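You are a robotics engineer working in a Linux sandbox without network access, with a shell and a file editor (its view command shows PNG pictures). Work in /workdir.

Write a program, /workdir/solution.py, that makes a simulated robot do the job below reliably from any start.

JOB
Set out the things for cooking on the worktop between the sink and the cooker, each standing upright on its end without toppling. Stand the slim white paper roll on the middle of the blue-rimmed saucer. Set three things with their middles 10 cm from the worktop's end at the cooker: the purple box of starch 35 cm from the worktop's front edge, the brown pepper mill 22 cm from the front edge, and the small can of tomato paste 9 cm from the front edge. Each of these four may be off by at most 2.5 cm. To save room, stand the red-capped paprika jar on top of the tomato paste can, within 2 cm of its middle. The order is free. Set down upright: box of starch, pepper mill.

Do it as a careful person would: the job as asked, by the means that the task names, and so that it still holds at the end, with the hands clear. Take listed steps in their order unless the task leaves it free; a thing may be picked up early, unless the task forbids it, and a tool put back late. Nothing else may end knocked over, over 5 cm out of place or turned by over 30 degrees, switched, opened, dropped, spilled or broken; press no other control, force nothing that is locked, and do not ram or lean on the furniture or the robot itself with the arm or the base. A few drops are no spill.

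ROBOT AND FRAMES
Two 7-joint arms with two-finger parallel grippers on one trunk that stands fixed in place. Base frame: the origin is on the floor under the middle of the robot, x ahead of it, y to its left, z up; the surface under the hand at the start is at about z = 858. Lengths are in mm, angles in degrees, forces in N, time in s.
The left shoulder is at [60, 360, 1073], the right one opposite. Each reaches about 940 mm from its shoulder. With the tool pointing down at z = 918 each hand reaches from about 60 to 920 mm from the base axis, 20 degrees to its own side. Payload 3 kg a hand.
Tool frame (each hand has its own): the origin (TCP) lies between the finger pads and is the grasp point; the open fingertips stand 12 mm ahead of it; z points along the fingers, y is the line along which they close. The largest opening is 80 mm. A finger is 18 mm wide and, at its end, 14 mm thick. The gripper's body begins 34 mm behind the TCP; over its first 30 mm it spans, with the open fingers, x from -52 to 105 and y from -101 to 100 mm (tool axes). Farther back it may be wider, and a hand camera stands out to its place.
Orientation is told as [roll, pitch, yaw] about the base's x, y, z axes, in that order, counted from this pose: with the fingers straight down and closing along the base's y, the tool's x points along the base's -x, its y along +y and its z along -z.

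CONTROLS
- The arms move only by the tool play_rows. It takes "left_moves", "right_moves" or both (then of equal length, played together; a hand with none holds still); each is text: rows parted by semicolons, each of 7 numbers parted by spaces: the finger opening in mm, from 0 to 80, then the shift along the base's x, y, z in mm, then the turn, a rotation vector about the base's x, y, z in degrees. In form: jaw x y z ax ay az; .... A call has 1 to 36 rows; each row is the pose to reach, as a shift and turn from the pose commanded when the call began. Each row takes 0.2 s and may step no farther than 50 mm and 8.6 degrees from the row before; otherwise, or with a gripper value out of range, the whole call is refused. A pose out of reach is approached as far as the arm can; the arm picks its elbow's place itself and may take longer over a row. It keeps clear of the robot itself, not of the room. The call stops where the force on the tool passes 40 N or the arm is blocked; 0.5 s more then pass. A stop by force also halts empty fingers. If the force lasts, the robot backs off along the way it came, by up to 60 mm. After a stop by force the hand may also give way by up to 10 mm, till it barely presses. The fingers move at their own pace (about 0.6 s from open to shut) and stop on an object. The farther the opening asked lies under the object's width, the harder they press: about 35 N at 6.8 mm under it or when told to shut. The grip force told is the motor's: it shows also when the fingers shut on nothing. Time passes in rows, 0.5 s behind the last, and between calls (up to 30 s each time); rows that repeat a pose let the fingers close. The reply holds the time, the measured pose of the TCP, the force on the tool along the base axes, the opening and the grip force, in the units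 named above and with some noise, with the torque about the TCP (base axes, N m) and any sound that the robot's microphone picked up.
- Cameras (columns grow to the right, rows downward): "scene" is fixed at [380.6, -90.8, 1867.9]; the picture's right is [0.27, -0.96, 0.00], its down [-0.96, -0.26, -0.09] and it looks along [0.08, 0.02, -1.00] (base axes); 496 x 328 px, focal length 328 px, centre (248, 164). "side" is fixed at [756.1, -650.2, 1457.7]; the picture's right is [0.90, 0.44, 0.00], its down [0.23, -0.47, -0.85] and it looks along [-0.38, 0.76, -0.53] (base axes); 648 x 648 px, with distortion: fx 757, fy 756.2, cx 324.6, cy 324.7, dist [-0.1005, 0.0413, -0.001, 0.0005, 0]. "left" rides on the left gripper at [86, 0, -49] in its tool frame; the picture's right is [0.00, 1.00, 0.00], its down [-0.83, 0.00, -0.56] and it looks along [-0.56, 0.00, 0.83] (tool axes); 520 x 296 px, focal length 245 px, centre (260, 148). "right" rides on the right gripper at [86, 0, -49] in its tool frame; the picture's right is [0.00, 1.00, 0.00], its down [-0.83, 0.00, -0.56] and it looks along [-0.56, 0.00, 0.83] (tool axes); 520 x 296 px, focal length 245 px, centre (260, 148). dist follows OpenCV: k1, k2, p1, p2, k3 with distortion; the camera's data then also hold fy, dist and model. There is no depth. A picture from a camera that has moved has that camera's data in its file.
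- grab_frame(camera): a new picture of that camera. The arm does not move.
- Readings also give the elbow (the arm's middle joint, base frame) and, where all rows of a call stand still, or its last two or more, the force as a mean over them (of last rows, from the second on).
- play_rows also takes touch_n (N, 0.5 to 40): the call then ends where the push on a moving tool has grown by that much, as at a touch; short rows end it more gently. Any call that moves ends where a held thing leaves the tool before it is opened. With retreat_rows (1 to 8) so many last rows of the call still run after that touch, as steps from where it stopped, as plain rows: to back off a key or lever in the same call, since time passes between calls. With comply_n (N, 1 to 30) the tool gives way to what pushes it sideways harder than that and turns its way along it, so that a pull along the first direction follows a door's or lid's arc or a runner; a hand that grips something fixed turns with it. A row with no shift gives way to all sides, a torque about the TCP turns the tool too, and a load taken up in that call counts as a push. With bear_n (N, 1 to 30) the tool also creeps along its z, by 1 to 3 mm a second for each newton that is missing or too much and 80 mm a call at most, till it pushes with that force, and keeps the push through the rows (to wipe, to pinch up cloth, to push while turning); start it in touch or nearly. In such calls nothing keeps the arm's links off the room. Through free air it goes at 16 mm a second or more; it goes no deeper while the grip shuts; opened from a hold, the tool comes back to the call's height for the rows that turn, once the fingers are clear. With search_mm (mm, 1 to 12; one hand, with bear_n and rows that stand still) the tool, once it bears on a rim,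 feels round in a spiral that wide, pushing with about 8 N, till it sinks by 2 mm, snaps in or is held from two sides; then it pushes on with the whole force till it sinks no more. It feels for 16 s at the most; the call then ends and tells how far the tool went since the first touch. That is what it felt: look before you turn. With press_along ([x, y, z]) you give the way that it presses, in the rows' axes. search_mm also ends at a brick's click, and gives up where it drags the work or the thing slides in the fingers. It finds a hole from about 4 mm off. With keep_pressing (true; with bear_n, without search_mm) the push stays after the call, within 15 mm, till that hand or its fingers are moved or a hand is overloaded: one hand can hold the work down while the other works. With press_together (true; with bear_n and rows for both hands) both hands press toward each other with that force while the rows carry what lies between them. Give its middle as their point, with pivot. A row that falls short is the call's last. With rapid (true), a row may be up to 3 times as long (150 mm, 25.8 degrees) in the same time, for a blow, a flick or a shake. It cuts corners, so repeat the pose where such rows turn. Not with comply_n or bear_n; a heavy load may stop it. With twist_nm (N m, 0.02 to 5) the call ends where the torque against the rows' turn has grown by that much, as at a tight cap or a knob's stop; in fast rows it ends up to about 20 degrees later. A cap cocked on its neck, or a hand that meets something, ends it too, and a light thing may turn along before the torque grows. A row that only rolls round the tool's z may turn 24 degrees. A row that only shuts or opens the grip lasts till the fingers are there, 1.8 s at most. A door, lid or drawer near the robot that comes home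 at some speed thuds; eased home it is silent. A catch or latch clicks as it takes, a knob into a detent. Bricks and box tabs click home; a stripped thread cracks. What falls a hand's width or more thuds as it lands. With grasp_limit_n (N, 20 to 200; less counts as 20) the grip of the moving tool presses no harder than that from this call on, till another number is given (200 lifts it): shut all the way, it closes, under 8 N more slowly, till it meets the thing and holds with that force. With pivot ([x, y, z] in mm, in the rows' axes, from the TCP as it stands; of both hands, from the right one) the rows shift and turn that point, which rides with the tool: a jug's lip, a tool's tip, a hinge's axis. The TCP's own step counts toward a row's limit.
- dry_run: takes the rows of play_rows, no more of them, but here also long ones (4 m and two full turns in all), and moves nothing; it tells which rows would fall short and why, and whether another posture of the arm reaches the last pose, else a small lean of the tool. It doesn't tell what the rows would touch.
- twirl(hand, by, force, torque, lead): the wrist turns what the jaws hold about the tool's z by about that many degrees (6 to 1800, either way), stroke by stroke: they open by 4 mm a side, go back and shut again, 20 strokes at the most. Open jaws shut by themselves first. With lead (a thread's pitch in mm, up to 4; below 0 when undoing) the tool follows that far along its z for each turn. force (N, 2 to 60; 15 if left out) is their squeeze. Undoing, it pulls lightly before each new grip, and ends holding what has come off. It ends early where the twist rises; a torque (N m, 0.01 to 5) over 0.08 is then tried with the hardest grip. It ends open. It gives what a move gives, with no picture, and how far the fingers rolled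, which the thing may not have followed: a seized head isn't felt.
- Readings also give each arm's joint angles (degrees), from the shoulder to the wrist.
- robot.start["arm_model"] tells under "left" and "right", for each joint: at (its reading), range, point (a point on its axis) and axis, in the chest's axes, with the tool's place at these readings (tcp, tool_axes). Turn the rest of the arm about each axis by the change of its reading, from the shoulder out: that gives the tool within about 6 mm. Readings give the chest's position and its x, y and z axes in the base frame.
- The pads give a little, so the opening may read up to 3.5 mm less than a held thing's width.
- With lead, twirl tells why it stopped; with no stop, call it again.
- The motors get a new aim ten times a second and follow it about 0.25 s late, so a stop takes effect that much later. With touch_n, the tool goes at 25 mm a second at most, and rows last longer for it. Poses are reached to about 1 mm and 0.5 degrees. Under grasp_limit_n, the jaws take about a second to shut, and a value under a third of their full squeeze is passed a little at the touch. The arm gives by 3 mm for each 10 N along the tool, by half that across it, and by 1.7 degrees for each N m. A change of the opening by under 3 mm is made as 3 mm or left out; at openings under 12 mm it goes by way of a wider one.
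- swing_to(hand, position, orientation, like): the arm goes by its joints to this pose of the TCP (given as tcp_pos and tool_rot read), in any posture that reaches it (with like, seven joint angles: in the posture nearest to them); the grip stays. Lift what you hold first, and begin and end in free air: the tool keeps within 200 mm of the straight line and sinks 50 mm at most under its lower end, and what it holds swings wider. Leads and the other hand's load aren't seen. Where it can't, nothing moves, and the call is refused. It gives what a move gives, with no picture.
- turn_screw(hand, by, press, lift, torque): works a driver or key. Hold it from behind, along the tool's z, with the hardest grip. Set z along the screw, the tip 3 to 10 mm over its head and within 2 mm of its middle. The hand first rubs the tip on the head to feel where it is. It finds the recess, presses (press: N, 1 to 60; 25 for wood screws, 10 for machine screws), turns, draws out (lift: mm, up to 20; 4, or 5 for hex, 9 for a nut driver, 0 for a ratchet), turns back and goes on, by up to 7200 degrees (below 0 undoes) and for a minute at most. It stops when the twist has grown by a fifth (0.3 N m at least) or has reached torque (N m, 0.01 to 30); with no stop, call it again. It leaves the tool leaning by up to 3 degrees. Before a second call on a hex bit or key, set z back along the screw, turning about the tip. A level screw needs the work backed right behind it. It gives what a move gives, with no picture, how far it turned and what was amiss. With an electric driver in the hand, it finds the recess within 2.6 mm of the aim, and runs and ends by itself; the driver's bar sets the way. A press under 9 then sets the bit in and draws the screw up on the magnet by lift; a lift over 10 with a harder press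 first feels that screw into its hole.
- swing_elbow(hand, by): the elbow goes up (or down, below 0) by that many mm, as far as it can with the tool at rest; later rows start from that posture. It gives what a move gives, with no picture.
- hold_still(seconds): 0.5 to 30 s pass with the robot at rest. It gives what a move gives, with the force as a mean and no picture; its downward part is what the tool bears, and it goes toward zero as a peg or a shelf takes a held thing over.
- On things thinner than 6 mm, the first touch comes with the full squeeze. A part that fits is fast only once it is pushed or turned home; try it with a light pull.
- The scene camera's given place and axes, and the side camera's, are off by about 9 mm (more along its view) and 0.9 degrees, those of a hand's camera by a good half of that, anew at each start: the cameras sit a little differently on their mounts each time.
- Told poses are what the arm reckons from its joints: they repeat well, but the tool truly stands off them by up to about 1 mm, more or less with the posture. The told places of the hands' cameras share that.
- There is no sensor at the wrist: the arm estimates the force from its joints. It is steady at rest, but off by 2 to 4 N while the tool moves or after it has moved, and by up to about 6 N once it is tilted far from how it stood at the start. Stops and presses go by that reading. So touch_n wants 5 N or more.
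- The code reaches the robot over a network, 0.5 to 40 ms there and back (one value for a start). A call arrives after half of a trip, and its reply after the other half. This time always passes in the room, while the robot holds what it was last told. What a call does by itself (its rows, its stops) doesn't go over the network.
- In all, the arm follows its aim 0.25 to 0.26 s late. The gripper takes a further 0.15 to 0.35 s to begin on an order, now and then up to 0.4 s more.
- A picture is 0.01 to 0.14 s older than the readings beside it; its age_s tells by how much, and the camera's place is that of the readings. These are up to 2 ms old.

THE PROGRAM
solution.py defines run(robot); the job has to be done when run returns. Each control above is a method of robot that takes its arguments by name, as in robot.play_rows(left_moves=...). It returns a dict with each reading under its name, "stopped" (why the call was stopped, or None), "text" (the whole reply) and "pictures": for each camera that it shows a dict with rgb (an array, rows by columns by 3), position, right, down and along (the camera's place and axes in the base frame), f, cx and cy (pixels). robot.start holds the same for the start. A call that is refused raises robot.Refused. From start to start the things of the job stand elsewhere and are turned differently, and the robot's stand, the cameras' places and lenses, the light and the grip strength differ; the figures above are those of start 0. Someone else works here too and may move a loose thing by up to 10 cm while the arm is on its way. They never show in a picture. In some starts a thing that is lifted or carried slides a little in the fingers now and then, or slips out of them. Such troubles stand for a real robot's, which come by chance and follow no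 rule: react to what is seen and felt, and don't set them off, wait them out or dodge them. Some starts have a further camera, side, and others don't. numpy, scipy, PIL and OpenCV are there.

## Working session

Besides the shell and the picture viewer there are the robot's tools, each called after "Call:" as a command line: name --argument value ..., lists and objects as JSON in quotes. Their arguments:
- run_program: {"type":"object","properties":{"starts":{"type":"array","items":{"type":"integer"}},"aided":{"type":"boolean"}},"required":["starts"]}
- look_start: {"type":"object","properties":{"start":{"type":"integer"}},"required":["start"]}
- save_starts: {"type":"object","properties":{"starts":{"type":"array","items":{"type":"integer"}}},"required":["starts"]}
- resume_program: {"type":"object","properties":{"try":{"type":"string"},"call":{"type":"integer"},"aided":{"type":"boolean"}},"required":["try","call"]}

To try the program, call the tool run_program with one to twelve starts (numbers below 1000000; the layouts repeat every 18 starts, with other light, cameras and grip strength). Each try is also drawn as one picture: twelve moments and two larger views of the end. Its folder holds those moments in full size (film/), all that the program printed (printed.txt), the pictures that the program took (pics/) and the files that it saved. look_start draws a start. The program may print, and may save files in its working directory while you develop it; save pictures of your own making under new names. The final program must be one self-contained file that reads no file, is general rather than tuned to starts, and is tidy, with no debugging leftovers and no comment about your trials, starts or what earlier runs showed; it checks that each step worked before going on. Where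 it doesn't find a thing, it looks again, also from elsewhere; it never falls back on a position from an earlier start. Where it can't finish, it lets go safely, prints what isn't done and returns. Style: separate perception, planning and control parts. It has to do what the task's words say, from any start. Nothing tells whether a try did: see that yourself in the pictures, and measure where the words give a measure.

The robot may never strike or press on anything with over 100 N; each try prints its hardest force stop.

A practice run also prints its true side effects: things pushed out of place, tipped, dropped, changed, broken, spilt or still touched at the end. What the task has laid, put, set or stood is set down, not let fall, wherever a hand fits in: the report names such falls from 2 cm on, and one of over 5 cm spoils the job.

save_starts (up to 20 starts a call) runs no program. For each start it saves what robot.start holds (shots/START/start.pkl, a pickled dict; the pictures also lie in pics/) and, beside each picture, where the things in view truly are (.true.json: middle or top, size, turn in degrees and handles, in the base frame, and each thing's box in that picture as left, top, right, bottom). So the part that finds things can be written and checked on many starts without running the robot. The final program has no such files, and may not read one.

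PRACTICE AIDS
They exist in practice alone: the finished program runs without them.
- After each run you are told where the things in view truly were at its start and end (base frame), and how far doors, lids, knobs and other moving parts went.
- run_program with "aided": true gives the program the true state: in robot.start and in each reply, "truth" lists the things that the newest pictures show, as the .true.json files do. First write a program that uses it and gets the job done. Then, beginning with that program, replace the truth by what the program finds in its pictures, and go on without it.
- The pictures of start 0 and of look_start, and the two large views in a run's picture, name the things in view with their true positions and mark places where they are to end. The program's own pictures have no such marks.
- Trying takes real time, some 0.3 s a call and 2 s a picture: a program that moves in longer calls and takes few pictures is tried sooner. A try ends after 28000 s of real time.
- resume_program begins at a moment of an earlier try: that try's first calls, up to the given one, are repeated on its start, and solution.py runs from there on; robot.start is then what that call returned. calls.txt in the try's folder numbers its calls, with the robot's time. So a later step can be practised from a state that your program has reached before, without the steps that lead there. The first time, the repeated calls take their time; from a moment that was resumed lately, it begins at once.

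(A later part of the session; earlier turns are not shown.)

Call:
run_program --starts '[204,212,213,214,215,216,217,222,300,301]' --aided false

```text
start 204: the program ran to its end; ended at 368 s after 308 calls; force stops 0; side effects: none; picture: runs/012_start204/film.png
truly, at the start (base frame, mm): paper towel roll middle [553.0, -140.0, 975.0], turned 48.0 degrees; saucer middle [449.0, 187.0, 879.0], turned 173.0 degrees; box of starch middle [630.0, 90.0, 933.0], turned 180.0 degrees; sink worktop top [550.0, -20.0, 868.0], turned -180.0 degrees; pepper mill middle [600.0, 161.0, 958.0], turned 31.0 degrees; tin middle [590.0, -28.0, 903.0], turned 120.0 degrees; spice jar middle [390.0, 49.0, 915.0], turned 17.0 degrees; masher middle [899.0, -195.0, 1216.0], turned 0.0 degrees; gas cooker hob cover middle [873.0, -533.0, 1168.0], turned to 91.0 degrees (shut 0.0, open 92.0); pan grate middle [583.0, -413.0, 874.0], turned -90.0 degrees; skimmer middle [899.0, -100.0, 1206.0], turned -180.0 degrees; burner cap middle [703.0, -413.0, 876.0], turned -90.0 degrees; kettle lid middle [703.0, -653.0, 1037.0], turned 80.0 degrees; colander middle [874.0, 362.0, 1177.0], turned 176.0 degrees; burner cap middle [463.0, -413.0, 876.0], turned -90.0 degrees; turner middle [899.0, 100.0, 1204.0], turned 0.0 degrees
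truly, at the end (base frame, mm): paper towel roll middle [449.0, 188.0, 983.0], turned 47.0 degrees; saucer middle [449.0, 187.0, 879.0], turned 173.0 degrees; box of starch middle [689.0, -171.0, 933.0], turned -135.0 degrees; sink worktop top [550.0, -20.0, 868.0], turned -180.0 degrees; pepper mill middle [558.0, -171.0, 958.0], turned 46.0 degrees; tin middle [429.0, -171.0, 903.0], turned 105.0 degrees; spice jar middle [430.0, -171.0, 985.0], turned 10.0 degrees; burner cap middle [463.0, -413.0, 876.0], turned -90.0 degrees; pan grate middle [583.0, -413.0, 874.0], turned -90.0 degrees
truly, parts that move: gas cooker hob cover turns from 0 (shut) to 92 (open) degrees: 91 at the start, 91 to 91 on the way, 91 at the end; gas cooker ignition button slides from 0 (shut) to 3 (open) mm: -0 at the start, -0 to -0 on the way, -0 at the end; cutlery chest top drawer slides from 0 (shut) to 366 (open) mm: 0 at the start, 0 to 0 on the way, 0 at the end; gas cooker timer turns from 0 (shut) to 240 (open) degrees: 0 at the start, 0 to 0 on the way, 0 at the end; gas cooker oven knob turns from 0 (shut) to 270 (open) degrees: 0 at the start, 0 to 0 on the way, 0 at the end; gas cooker front left knob turns from 0 (shut) to 160 (open) degrees: 0 at the start, 0 to 0 on the way, 0 at the end; gas cooker back left knob turns from 0 (shut) to 160 (open) degrees: 0 at the start, 0 to 0 on the way, 0 at the end; mixer tap spout turns from -60 (shut) to 60 (open) degrees: 0 at the start, 0 to 0 on the way, 0 at the end
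Setback with the paprika jar: something is not where it was.
All five things stand at their places.

start 212: the program ran to its end; ended at 291 s after 263 calls; force stops 0; side effects: none; picture: runs/012_start212/film.png
truly, at the start (base frame, mm): paper towel roll middle [720.0, -67.0, 975.0], turned 53.0 degrees; saucer middle [477.0, 241.0, 879.0], turned 59.0 degrees; box of starch middle [630.0, 140.0, 933.0], turned 180.0 degrees; sink worktop top [550.0, 30.0, 868.0], turned -180.0 degrees; pepper mill middle [621.0, 225.0, 958.0], turned -96.0 degrees; tin middle [378.0, -182.0, 903.0], turned 150.0 degrees; spice jar middle [536.0, -23.0, 915.0], turned -60.0 degrees; pan grate middle [583.0, -363.0, 874.0], turned -90.0 degrees; burner cap middle [463.0, -363.0, 876.0], turned -90.0 degrees; burner cap middle [703.0, -363.0, 876.0], turned -90.0 degrees; gas cooker hob cover middle [873.0, -483.0, 1168.0], turned to 91.0 degrees (shut 0.0, open 92.0); kettle lid middle [703.0, -603.0, 1037.0], turned 80.0 degrees; masher middle [899.0, -145.0, 1216.0], turned 0.0 degrees; turner middle [899.0, 150.0, 1204.0], turned 0.0 degrees; kettle middle [706.0, -585.0, 1009.0], turned 80.0 degrees; oven mitt middle [897.0, 234.0, 1237.0], turned 34.0 degrees
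truly, at the end (base frame, mm): paper towel roll middle [475.0, 243.0, 983.0], turned 54.0 degrees; saucer middle [477.0, 241.0, 879.0], turned 59.0 degrees; box of starch middle [690.0, -119.0, 933.0], turned -135.0 degrees; sink worktop top [550.0, 30.0, 868.0], turned -180.0 degrees; pepper mill middle [559.0, -122.0, 958.0], turned -81.0 degrees; tin middle [430.0, -123.0, 903.0], turned -165.0 degrees; spice jar middle [430.0, -123.0, 985.0], turned -30.0 degrees; burner cap middle [463.0, -363.0, 876.0], turned -90.0 degrees; pan grate middle [583.0, -363.0, 874.0], turned -90.0 degrees
truly, parts that move: gas cooker hob cover turns from 0 (shut) to 92 (open) degrees: 91 at the start, 91 to 91 on the way, 91 at the end; gas cooker ignition button slides from 0 (shut) to 3 (open) mm: -0 at the start, -0 to -0 on the way, -0 at the end; gas cooker oven light button slides from 0 (shut) to 3 (open) mm: -0 at the start, -0 to -0 on the way, -0 at the end; gas cooker timer turns from 0 (shut) to 240 (open) degrees: 0 at the start, 0 to 0 on the way, 0 at the end; gas cooker oven knob turns from 0 (shut) to 270 (open) degrees: 0 at the start, 0 to 0 on the way, 0 at the end; mixer tap spout turns from -60 (shut) to 60 (open) degrees: 0 at the start, 0 to 0 on the way, 0 at the end; cold tap turns from 0 (shut) to 120 (open) degrees: 0 at the start, 0 to 0 on the way, 0 at the end; cutlery chest top drawer slides from 0 (shut) to 366 (open) mm: 0 at the start, 0 to 0 on the way, 0 at the end
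All five things stand at their places.

start 213: the program ran to its end; ended at 283 s after 258 calls; force stops 0; side effects: none; picture: runs/012_start213/film.png
truly, at the start (base frame, mm): paper towel roll middle [778.0, -100.0, 975.0], turned 152.0 degrees; saucer middle [490.0, 197.0, 879.0], turned -28.0 degrees; box of starch middle [680.0, 90.0, 933.0], turned 180.0 degrees; sink worktop top [600.0, -20.0, 868.0], turned 180.0 degrees; pepper mill middle [661.0, 242.0, 958.0], turned -43.0 degrees; tin middle [422.0, -125.0, 903.0], turned -139.0 degrees; spice jar middle [648.0, -74.0, 915.0], turned 25.0 degrees; burner cap middle [513.0, -413.0, 876.0], turned -90.0 degrees; pan grate middle [633.0, -413.0, 874.0], turned -90.0 degrees; gas cooker ignition button middle [365.0, -343.0, 813.0], slid to -0.0 (shut 0.0, open 3.0); burner cap middle [753.0, -413.0, 876.0], turned -90.0 degrees; gas cooker oven light button middle [365.0, -423.0, 813.0], slid to -0.0 (shut 0.0, open 3.0); dish rag middle [822.0, 196.0, 880.0], its own corners [[839.0, 198.0, 870.0], [913.0, 101.0, 869.0], [717.0, 110.0, 901.0], [753.0, 288.0, 870.0]], 51% lying open; gas cooker timer middle [352.0, -348.0, 762.0], turned to 0.0 degrees (shut 0.0, open 240.0); masher middle [949.0, -195.0, 1216.0], turned 0.0 degrees; oven mitt middle [947.0, 184.0, 1237.0], turned 34.0 degrees
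truly, at the end (base frame, mm): paper towel roll middle [489.0, 195.0, 983.0], turned 151.0 degrees; saucer middle [490.0, 197.0, 879.0], turned -28.0 degrees; box of starch middle [737.0, -172.0, 933.0], turned -135.0 degrees; sink worktop top [600.0, -20.0, 868.0], turned 180.0 degrees; pepper mill middle [609.0, -170.0, 958.0], turned -43.0 degrees; tin middle [474.0, -169.0, 903.0], turned -139.0 degrees; spice jar middle [474.0, -168.0, 985.0], turned 55.0 degrees; burner cap middle [513.0, -413.0, 876.0], turned -90.0 degrees
truly, parts that move: gas cooker ignition button slides from 0 (shut) to 3 (open) mm: -0 at the start, -0 to -0 on the way, -0 at the end; gas cooker oven light button slides from 0 (shut) to 3 (open) mm: -0 at the start, -0 to -0 on the way, -0 at the end; gas cooker timer turns from 0 (shut) to 240 (open) degrees: 0 at the start, 0 to 0 on the way, 0 at the end; gas cooker oven knob turns from 0 (shut) to 270 (open) degrees: 0 at the start, 0 to 0 on the way, 0 at the end; mixer tap spout turns from -60 (shut) to 60 (open) degrees: 0 at the start, 0 to 0 on the way, 0 at the end; cold tap turns from 0 (shut) to 120 (open) degrees: 0 at the start, 0 to 0 on the way, 0 at the end; cutlery chest top drawer slides from 0 (shut) to 366 (open) mm: 0 at the start, 0 to 0 on the way, 0 at the end; gas cooker hob cover turns from 0 (shut) to 92 (open) degrees: 91 at the start, 91 to 91 on the way, 91 at the end
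All five things stand at their places.

start 214: the program ran to its end; ended at 287 s after 254 calls; force stops 0; side effects: none; picture: runs/012_start214/film.png
truly, at the start (base frame, mm): paper towel roll middle [654.0, -271.0, 975.0], turned 63.0 degrees; saucer middle [455.0, 132.0, 879.0], turned -46.0 degrees; box of starch middle [630.0, 40.0, 933.0], turned 180.0 degrees; sink worktop top [550.0, -70.0, 868.0], turned -180.0 degrees; pepper mill middle [619.0, 219.0, 958.0], turned -19.0 degrees; tin middle [593.0, -105.0, 903.0], turned -101.0 degrees; spice jar middle [480.0, -19.0, 915.0], turned -42.0 degrees; pan grate middle [583.0, -463.0, 874.0], turned -90.0 degrees; burner cap middle [703.0, -463.0, 876.0], turned -90.0 degrees; burner cap middle [463.0, -463.0, 876.0], turned -90.0 degrees; gas cooker hob cover middle [873.0, -583.0, 1168.0], turned to 91.0 degrees (shut 0.0, open 92.0); kettle lid middle [703.0, -703.0, 1037.0], turned 80.0 degrees; dish rag middle [771.0, 146.0, 880.0], its own corners [[789.0, 149.0, 870.0], [863.0, 52.0, 869.0], [667.0, 61.0, 901.0], [703.0, 238.0, 870.0]], 51% lying open; kettle middle [706.0, -685.0, 1009.0], turned 80.0 degrees
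truly, at the end (base frame, mm): paper towel roll middle [455.0, 130.0, 983.0], turned 62.0 degrees; saucer middle [455.0, 132.0, 879.0], turned -46.0 degrees; box of starch middle [687.0, -220.0, 933.0], turned -180.0 degrees; sink worktop top [550.0, -70.0, 868.0], turned -180.0 degrees; pepper mill middle [558.0, -221.0, 958.0], turned -19.0 degrees; tin middle [427.0, -219.0, 903.0], turned -102.0 degrees; spice jar middle [427.0, -218.0, 985.0], turned -57.0 degrees; burner cap middle [463.0, -463.0, 876.0], turned -90.0 degrees; cooker hood fan slider middle [448.0, -423.0, 1705.0], slid to 0.0 (shut 0.0, open 69.0)
truly, parts that move: gas cooker hob cover turns from 0 (shut) to 92 (open) degrees: 91 at the start, 91 to 91 on the way, 91 at the end; gas cooker timer turns from 0 (shut) to 240 (open) degrees: 0 at the start, 0 to 0 on the way, 0 at the end; cooker hood fan slider slides from 0 (shut) to 69 (open) mm: 0 at the start, 0 to 0 on the way, 0 at the end; cutlery chest top drawer slides from 0 (shut) to 366 (open) mm: 0 at the start, 0 to 0 on the way, 0 at the end; cold tap turns from 0 (shut) to 120 (open) degrees: 0 at the start, 0 to 0 on the way, 0 at the end; gas cooker oven knob turns from 0 (shut) to 270 (open) degrees: 0 at the start, 0 to 0 on the way, 0 at the end; gas cooker front left knob turns from 0 (shut) to 160 (open) degrees: 0 at the start, 0 to 0 on the way, 0 at the end; gas cooker back left knob turns from 0 (shut) to 160 (open) degrees: 0 at the start, 0 to 0 on the way, 0 at the end
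All five things stand at their places.

start 215: the program ran to its end; ended at 289 s after 254 calls; force stops 0; side effects: none; picture: runs/012_start215/film.png
truly, at the start (base frame, mm): paper towel roll middle [752.0, 16.0, 975.0], turned -57.0 degrees; saucer middle [489.0, 147.0, 879.0], turned 78.0 degrees; box of starch middle [680.0, 90.0, 933.0], turned 180.0 degrees; sink worktop top [600.0, -20.0, 868.0], turned -180.0 degrees; pepper mill middle [651.0, 171.0, 958.0], turned 88.0 degrees; tin middle [459.0, 13.0, 903.0], turned -104.0 degrees; spice jar middle [647.0, -35.0, 915.0], turned 89.0 degrees; burner cap middle [513.0, -413.0, 876.0], turned -90.0 degrees; pan grate middle [633.0, -413.0, 874.0], turned -90.0 degrees; colander middle [924.0, 362.0, 1177.0], turned 176.0 degrees; dish rag middle [821.0, 196.0, 880.0], its own corners [[839.0, 199.0, 870.0], [913.0, 102.0, 869.0], [717.0, 111.0, 901.0], [753.0, 288.0, 870.0]], 51% lying open; mixer tap spout middle [857.0, 510.0, 1052.0], turned to 0.0 degrees (shut -60.0, open 60.0); turner middle [949.0, 100.0, 1204.0], turned 0.0 degrees; burner cap middle [753.0, -413.0, 876.0], turned -90.0 degrees; cold tap middle [899.0, 446.0, 936.0], turned to 0.0 degrees (shut 0.0, open 120.0); gas cooker ignition button middle [365.0, -343.0, 813.0], slid to -0.0 (shut 0.0, open 3.0)
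truly, at the end (base frame, mm): paper towel roll middle [490.0, 148.0, 983.0], turned -59.0 degrees; saucer middle [489.0, 147.0, 879.0], turned 78.0 degrees; box of starch middle [741.0, -169.0, 933.0], turned -135.0 degrees; sink worktop top [600.0, -20.0, 868.0], turned -180.0 degrees; pepper mill middle [611.0, -170.0, 958.0], turned 103.0 degrees; tin middle [481.0, -170.0, 903.0], turned -119.0 degrees; spice jar middle [482.0, -170.0, 985.0], turned 73.0 degrees; burner cap middle [513.0, -413.0, 876.0], turned -90.0 degrees; pan grate middle [633.0, -413.0, 874.0], turned -90.0 degrees
truly, parts that move: mixer tap spout turns from -60 (shut) to 60 (open) degrees: 0 at the start, 0 to 0 on the way, 0 at the end; cold tap turns from 0 (shut) to 120 (open) degrees: 0 at the start, 0 to 0 on the way, 0 at the end; gas cooker ignition button slides from 0 (shut) to 3 (open) mm: -0 at the start, -0 to -0 on the way, -0 at the end; gas cooker hob cover turns from 0 (shut) to 92 (open) degrees: 91 at the start, 91 to 91 on the way, 91 at the end; cutlery chest top drawer slides from 0 (shut) to 366 (open) mm: 0 at the start, 0 to 0 on the way, 0 at the end; gas cooker timer turns from 0 (shut) to 240 (open) degrees: 0 at the start, 0 to 0 on the way, 0 at the end; gas cooker oven knob turns from 0 (shut) to 270 (open) degrees: 0 at the start, 0 to 0 on the way, 0 at the end; gas cooker front left knob turns from 0 (shut) to 160 (open) degrees: 0 at the start, 0 to 0 on the way, 0 at the end
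All five things stand at their places.

start 216: the program ran to its end; ended at 283 s after 247 calls; force stops 0; side effects: none; picture: runs/012_start216/film.png
truly, at the start (base frame, mm): paper towel roll middle [634.0, -185.0, 975.0], turned -72.0 degrees; saucer middle [384.0, 131.0, 879.0], turned -1.0 degrees; box of starch middle [580.0, 40.0, 933.0], turned 180.0 degrees; sink worktop top [500.0, -70.0, 868.0], turned -180.0 degrees; pepper mill middle [552.0, 221.0, 958.0], turned -90.0 degrees; tin middle [401.0, -53.0, 903.0], turned -180.0 degrees; spice jar middle [479.0, -139.0, 915.0], turned -130.0 degrees; oven mitt middle [847.0, 134.0, 1237.0], turned 34.0 degrees; colander middle [824.0, 312.0, 1177.0], turned 176.0 degrees; turner middle [849.0, 50.0, 1204.0], turned 0.0 degrees; dish rag middle [721.0, 146.0, 880.0], its own corners [[739.0, 149.0, 870.0], [813.0, 52.0, 869.0], [617.0, 61.0, 901.0], [653.0, 238.0, 870.0]], 51% lying open; pan grate middle [533.0, -463.0, 874.0], turned -90.0 degrees; mixer tap spout middle [757.0, 460.0, 1052.0], turned to 0.0 degrees (shut -60.0, open 60.0); ladle middle [854.0, -55.0, 1210.0], turned 180.0 degrees; burner cap middle [413.0, -463.0, 876.0], turned -90.0 degrees; burner cap middle [653.0, -463.0, 876.0], turned -90.0 degrees
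truly, at the end (base frame, mm): paper towel roll middle [384.0, 132.0, 983.0], turned -56.0 degrees; saucer middle [384.0, 131.0, 879.0], turned -1.0 degrees; box of starch middle [638.0, -223.0, 933.0], turned 180.0 degrees; sink worktop top [500.0, -70.0, 868.0], turned -180.0 degrees; pepper mill middle [509.0, -221.0, 958.0], turned -90.0 degrees; tin middle [378.0, -221.0, 903.0], turned -149.0 degrees; spice jar middle [380.0, -221.0, 985.0], turned -130.0 degrees; burner cap middle [413.0, -463.0, 876.0], turned -90.0 degrees
truly, parts that move: mixer tap spout turns from -60 (shut) to 60 (open) degrees: 0 at the start, 0 to 0 on the way, 0 at the end; gas cooker hob cover turns from 0 (shut) to 92 (open) degrees: 91 at the start, 91 to 91 on the way, 91 at the end; gas cooker ignition button slides from 0 (shut) to 3 (open) mm: -0 at the start, -0 to -0 on the way, -0 at the end; gas cooker oven light button slides from 0 (shut) to 3 (open) mm: -0 at the start, -0 to -0 on the way, -0 at the end; gas cooker timer turns from 0 (shut) to 240 (open) degrees: 0 at the start, 0 to 0 on the way, 0 at the end; cutlery chest top drawer slides from 0 (shut) to 366 (open) mm: 0 at the start, 0 to 0 on the way, 0 at the end; gas cooker front left knob turns from 0 (shut) to 160 (open) degrees: 0 at the start, 0 to 0 on the way, 0 at the end; cold tap turns from 0 (shut) to 120 (open) degrees: 0 at the start, 0 to 0 on the way, 0 at the end
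All five things stand at their places.

start 217: the program ran to its end; ended at 284 s after 251 calls; force stops 0; side effects: none; picture: runs/012_start217/film.png
truly, at the start (base frame, mm): paper towel roll middle [714.0, -39.0, 975.0], turned -1.0 degrees; saucer middle [517.0, 176.0, 879.0], turned -140.0 degrees; box of starch middle [680.0, 90.0, 933.0], turned 180.0 degrees; sink worktop top [600.0, -20.0, 868.0], turned -180.0 degrees; pepper mill middle [670.0, 220.0, 958.0], turned -180.0 degrees; tin middle [468.0, -26.0, 903.0], turned 83.0 degrees; spice jar middle [637.0, -85.0, 915.0], turned 31.0 degrees; burner cap middle [513.0, -413.0, 876.0], turned -90.0 degrees; pan grate middle [633.0, -413.0, 874.0], turned -90.0 degrees; burner cap middle [753.0, -413.0, 876.0], turned -90.0 degrees; gas cooker ignition button middle [365.0, -343.0, 813.0], slid to -0.0 (shut 0.0, open 3.0); kettle lid middle [753.0, -653.0, 1037.0], turned 80.0 degrees; oven mitt middle [947.0, 184.0, 1237.0], turned 34.0 degrees; colander middle [924.0, 362.0, 1177.0], turned 176.0 degrees; gas cooker hob cover middle [923.0, -533.0, 1168.0], turned to 91.0 degrees (shut 0.0, open 92.0); kettle middle [756.0, -635.0, 1009.0], turned 80.0 degrees
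truly, at the end (base frame, mm): paper towel roll middle [517.0, 174.0, 983.0], turned -1.0 degrees; saucer middle [517.0, 176.0, 879.0], turned -140.0 degrees; box of starch middle [740.0, -170.0, 933.0], turned -135.0 degrees; sink worktop top [600.0, -20.0, 868.0], turned -180.0 degrees; pepper mill middle [609.0, -169.0, 958.0], turned 150.0 degrees; tin middle [481.0, -170.0, 903.0], turned 83.0 degrees; spice jar middle [481.0, -169.0, 985.0], turned 31.0 degrees; burner cap middle [513.0, -413.0, 876.0], turned -90.0 degrees
truly, parts that move: gas cooker ignition button slides from 0 (shut) to 3 (open) mm: -0 at the start, -0 to -0 on the way, -0 at the end; gas cooker hob cover turns from 0 (shut) to 92 (open) degrees: 91 at the start, 91 to 91 on the way, 91 at the end; gas cooker timer turns from 0 (shut) to 240 (open) degrees: 0 at the start, 0 to 0 on the way, 0 at the end; gas cooker oven knob turns from 0 (shut) to 270 (open) degrees: 0 at the start, 0 to 0 on the way, 0 at the end; cutlery chest top drawer slides from 0 (shut) to 366 (open) mm: 0 at the start, 0 to 0 on the way, 0 at the end; gas cooker front left knob turns from 0 (shut) to 160 (open) degrees: 0 at the start, 0 to 0 on the way, 0 at the end; gas cooker back left knob turns from 0 (shut) to 160 (open) degrees: 0 at the start, 0 to 0 on the way, 0 at the end; mixer tap spout turns from -60 (shut) to 60 (open) degrees: 0 at the start, 0 to 0 on the way, 0 at the end
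All five things stand at their places.

start 222: the program ran to its end; ended at 324 s after 284 calls; force stops 0; side effects: none; picture: runs/012_start222/film.png
truly, at the start (base frame, mm): paper towel roll middle [553.0, -140.0, 975.0], turned 48.0 degrees; saucer middle [449.0, 187.0, 879.0], turned 173.0 degrees; box of starch middle [630.0, 90.0, 933.0], turned 180.0 degrees; sink worktop top [550.0, -20.0, 868.0], turned -180.0 degrees; pepper mill middle [600.0, 161.0, 958.0], turned 31.0 degrees; tin middle [590.0, -28.0, 903.0], turned 120.0 degrees; spice jar middle [390.0, 49.0, 915.0], turned 17.0 degrees; burner cap middle [463.0, -413.0, 876.0], turned -90.0 degrees; pan grate middle [583.0, -413.0, 874.0], turned -90.0 degrees; burner cap middle [703.0, -413.0, 876.0], turned -90.0 degrees; dish rag middle [771.0, 196.0, 880.0], its own corners [[789.0, 199.0, 870.0], [863.0, 102.0, 869.0], [667.0, 111.0, 901.0], [703.0, 288.0, 870.0]], 51% lying open; gas cooker timer middle [302.0, -348.0, 762.0], turned to 0.0 degrees (shut 0.0, open 240.0)
truly, at the end (base frame, mm): paper towel roll middle [448.0, 186.0, 983.0], turned 42.0 degrees; saucer middle [449.0, 187.0, 879.0], turned 172.0 degrees; box of starch middle [690.0, -169.0, 933.0], turned -135.0 degrees; sink worktop top [550.0, -20.0, 868.0], turned -180.0 degrees; pepper mill middle [559.0, -170.0, 958.0], turned 47.0 degrees; tin middle [429.0, -168.0, 903.0], turned 126.0 degrees; spice jar middle [429.0, -166.0, 985.0], turned 17.0 degrees; burner cap middle [463.0, -413.0, 876.0], turned -90.0 degrees; cooker hood fan slider middle [448.0, -373.0, 1705.0], slid to 0.0 (shut 0.0, open 69.0)
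truly, parts that move: gas cooker timer turns from 0 (shut) to 240 (open) degrees: 0 at the start, 0 to 0 on the way, 0 at the end; gas cooker oven knob turns from 0 (shut) to 270 (open) degrees: 0 at the start, 0 to 0 on the way, 0 at the end; gas cooker front left knob turns from 0 (shut) to 160 (open) degrees: 0 at the start, 0 to 0 on the way, 0 at the end; cooker hood fan slider slides from 0 (shut) to 69 (open) mm: 0 at the start, 0 to 0 on the way, 0 at the end; gas cooker ignition button slides from 0 (shut) to 3 (open) mm: -0 at the start, -0 to -0 on the way, -0 at the end; cutlery chest top drawer slides from 0 (shut) to 366 (open) mm: 0 at the start, 0 to 0 on the way, 0 at the end; mixer tap spout turns from -60 (shut) to 60 (open) degrees: 0 at the start, 0 to 0 on the way, 0 at the end; cold tap turns from 0 (shut) to 120 (open) degrees: 0 at the start, 0 to 0 on the way, 0 at the end
Setback with the tomato paste can: something is not where it was.
All five things stand at their places.

start 300: the program ran to its end; ended at 270 s after 245 calls; force stops 0; side effects: none; picture: runs/012_start300/film.png
truly, at the start (base frame, mm): paper towel roll middle [675.0, -95.0, 975.0], turned -70.0 degrees; saucer middle [485.0, 173.0, 879.0], turned 128.0 degrees; box of starch middle [680.0, 90.0, 933.0], turned 180.0 degrees; sink worktop top [600.0, -20.0, 868.0], turned 180.0 degrees; pepper mill middle [661.0, 245.0, 958.0], turned 113.0 degrees; tin middle [454.0, -3.0, 903.0], turned -15.0 degrees; spice jar middle [582.0, -93.0, 915.0], turned 171.0 degrees; colander middle [924.0, 361.0, 1177.0], turned 176.0 degrees; oven mitt middle [947.0, 184.0, 1237.0], turned 34.0 degrees; pan grate middle [633.0, -413.0, 874.0],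 turned -90.0 degrees; burner cap middle [513.0, -413.0, 876.0], turned -90.0 degrees; turner middle [949.0, 100.0, 1204.0], turned 0.0 degrees; mixer tap spout middle [857.0, 510.0, 1052.0], turned to 0.0 degrees (shut -60.0, open 60.0); dish rag middle [822.0, 196.0, 880.0], its own corners [[839.0, 198.0, 870.0], [913.0, 101.0, 869.0], [717.0, 110.0, 901.0], [753.0, 288.0, 870.0]], 51% lying open; burner cap middle [753.0, -413.0, 876.0], turned -90.0 degrees; skimmer middle [949.0, -100.0, 1206.0], turned 180.0 degrees
truly, at the end (base frame, mm): paper towel roll middle [487.0, 173.0, 983.0], turned -69.0 degrees; saucer middle [485.0, 173.0, 879.0], turned 128.0 degrees; box of starch middle [739.0, -173.0, 933.0], turned -180.0 degrees; sink worktop top [600.0, -20.0, 868.0], turned 180.0 degrees; pepper mill middle [609.0, -171.0, 958.0], turned 82.0 degrees; tin middle [480.0, -171.0, 903.0], turned -14.0 degrees; spice jar middle [480.0, -170.0, 985.0], turned 171.0 degrees; burner cap middle [513.0, -413.0, 876.0], turned -90.0 degrees; pan grate middle [633.0, -413.0, 874.0], turned -90.0 degrees
truly, parts that move: mixer tap spout turns from -60 (shut) to 60 (open) degrees: 0 at the start, 0 to 0 on the way, 0 at the end; gas cooker hob cover turns from 0 (shut) to 92 (open) degrees: 91 at the start, 91 to 91 on the way, 91 at the end; gas cooker ignition button slides from 0 (shut) to 3 (open) mm: -0 at the start, -0 to -0 on the way, -0 at the end; cutlery chest top drawer slides from 0 (shut) to 366 (open) mm: 0 at the start, 0 to 0 on the way, 0 at the end; cold tap turns from 0 (shut) to 120 (open) degrees: 0 at the start, 0 to 0 on the way, 0 at the end; gas cooker timer turns from 0 (shut) to 240 (open) degrees: 0 at the start, 0 to 0 on the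 way, 0 at the end; gas cooker oven knob turns from 0 (shut) to 270 (open) degrees: 0 at the start, 0 to 0 on the way, 0 at the end; gas cooker front left knob turns from 0 (shut) to 160 (open) degrees: 0 at the start, 0 to 0 on the way, 0 at the end
All five things stand at their places.

start 301: the program ran to its end; ended at 289 s after 254 calls; force stops 0; side effects: none; picture: runs/012_start301/film.png
truly, at the start (base frame, mm): paper towel roll middle [569.0, -164.0, 975.0], turned 98.0 degrees; saucer middle [375.0, 70.0, 879.0], turned 98.0 degrees; box of starch middle [580.0, 40.0, 933.0], turned 180.0 degrees; sink worktop top [500.0, -70.0, 868.0], turned -180.0 degrees; pepper mill middle [569.0, 113.0, 958.0], turned 156.0 degrees; tin middle [337.0, -99.0, 903.0], turned 155.0 degrees; spice jar middle [466.0, -73.0, 915.0], turned 159.0 degrees; oven mitt middle [847.0, 134.0, 1237.0], turned 34.0 degrees; turner middle [849.0, 50.0, 1204.0], turned 0.0 degrees; ladle middle [854.0, -55.0, 1210.0], turned 180.0 degrees; colander middle [824.0, 312.0, 1177.0], turned 176.0 degrees; dish rag middle [721.0, 146.0, 880.0], its own corners [[739.0, 149.0, 870.0], [813.0, 52.0, 869.0], [617.0, 61.0, 900.0], [653.0, 238.0, 870.0]], 51% lying open; burner cap middle [413.0, -463.0, 876.0], turned -90.0 degrees; pan grate middle [533.0, -463.0, 874.0], turned -90.0 degrees; skimmer middle [849.0, -150.0, 1206.0], turned -180.0 degrees; mixer tap spout middle [757.0, 460.0, 1052.0], turned to 0.0 degrees (shut -60.0, open 60.0)
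truly, at the end (base frame, mm): paper towel roll middle [373.0, 69.0, 983.0], turned 99.0 degrees; saucer middle [375.0, 70.0, 879.0], turned 98.0 degrees; box of starch middle [637.0, -223.0, 933.0], turned -135.0 degrees; sink worktop top [500.0, -70.0, 868.0], turned -180.0 degrees; pepper mill middle [506.0, -223.0, 958.0], turned -174.0 degrees; tin middle [378.0, -221.0, 903.0], turned 154.0 degrees; spice jar middle [377.0, -221.0, 985.0], turned 157.0 degrees; burner cap middle [413.0, -463.0, 876.0], turned -90.0 degrees
truly, parts that move: mixer tap spout turns from -60 (shut) to 60 (open) degrees: 0 at the start, 0 to 0 on the way, 0 at the end; gas cooker timer turns from 0 (shut) to 240 (open) degrees: 0 at the start, 0 to 0 on the way, 0 at the end; gas cooker ignition button slides from 0 (shut) to 3 (open) mm: -0 at the start, -0 to -0 on the way, -0 at the end; cutlery chest top drawer slides from 0 (shut) to 366 (open) mm: 0 at the start, 0 to 0 on the way, 0 at the end; gas cooker oven light button slides from 0 (shut) to 3 (open) mm: -0 at the start, -0 to -0 on the way, -0 at the end; gas cooker oven knob turns from 0 (shut) to 270 (open) degrees: 0 at the start, 0 to 0 on the way, 0 at the end; gas cooker front left knob turns from 0 (shut) to 160 (open) degrees: 0 at the start, 0 to 0 on the way, 0 at the end; gas cooker back left knob turns from 0 (shut) to 160 (open) degrees: 0 at the start, 0 to 0 on the way, 0 at the end
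All five things stand at their places.
```

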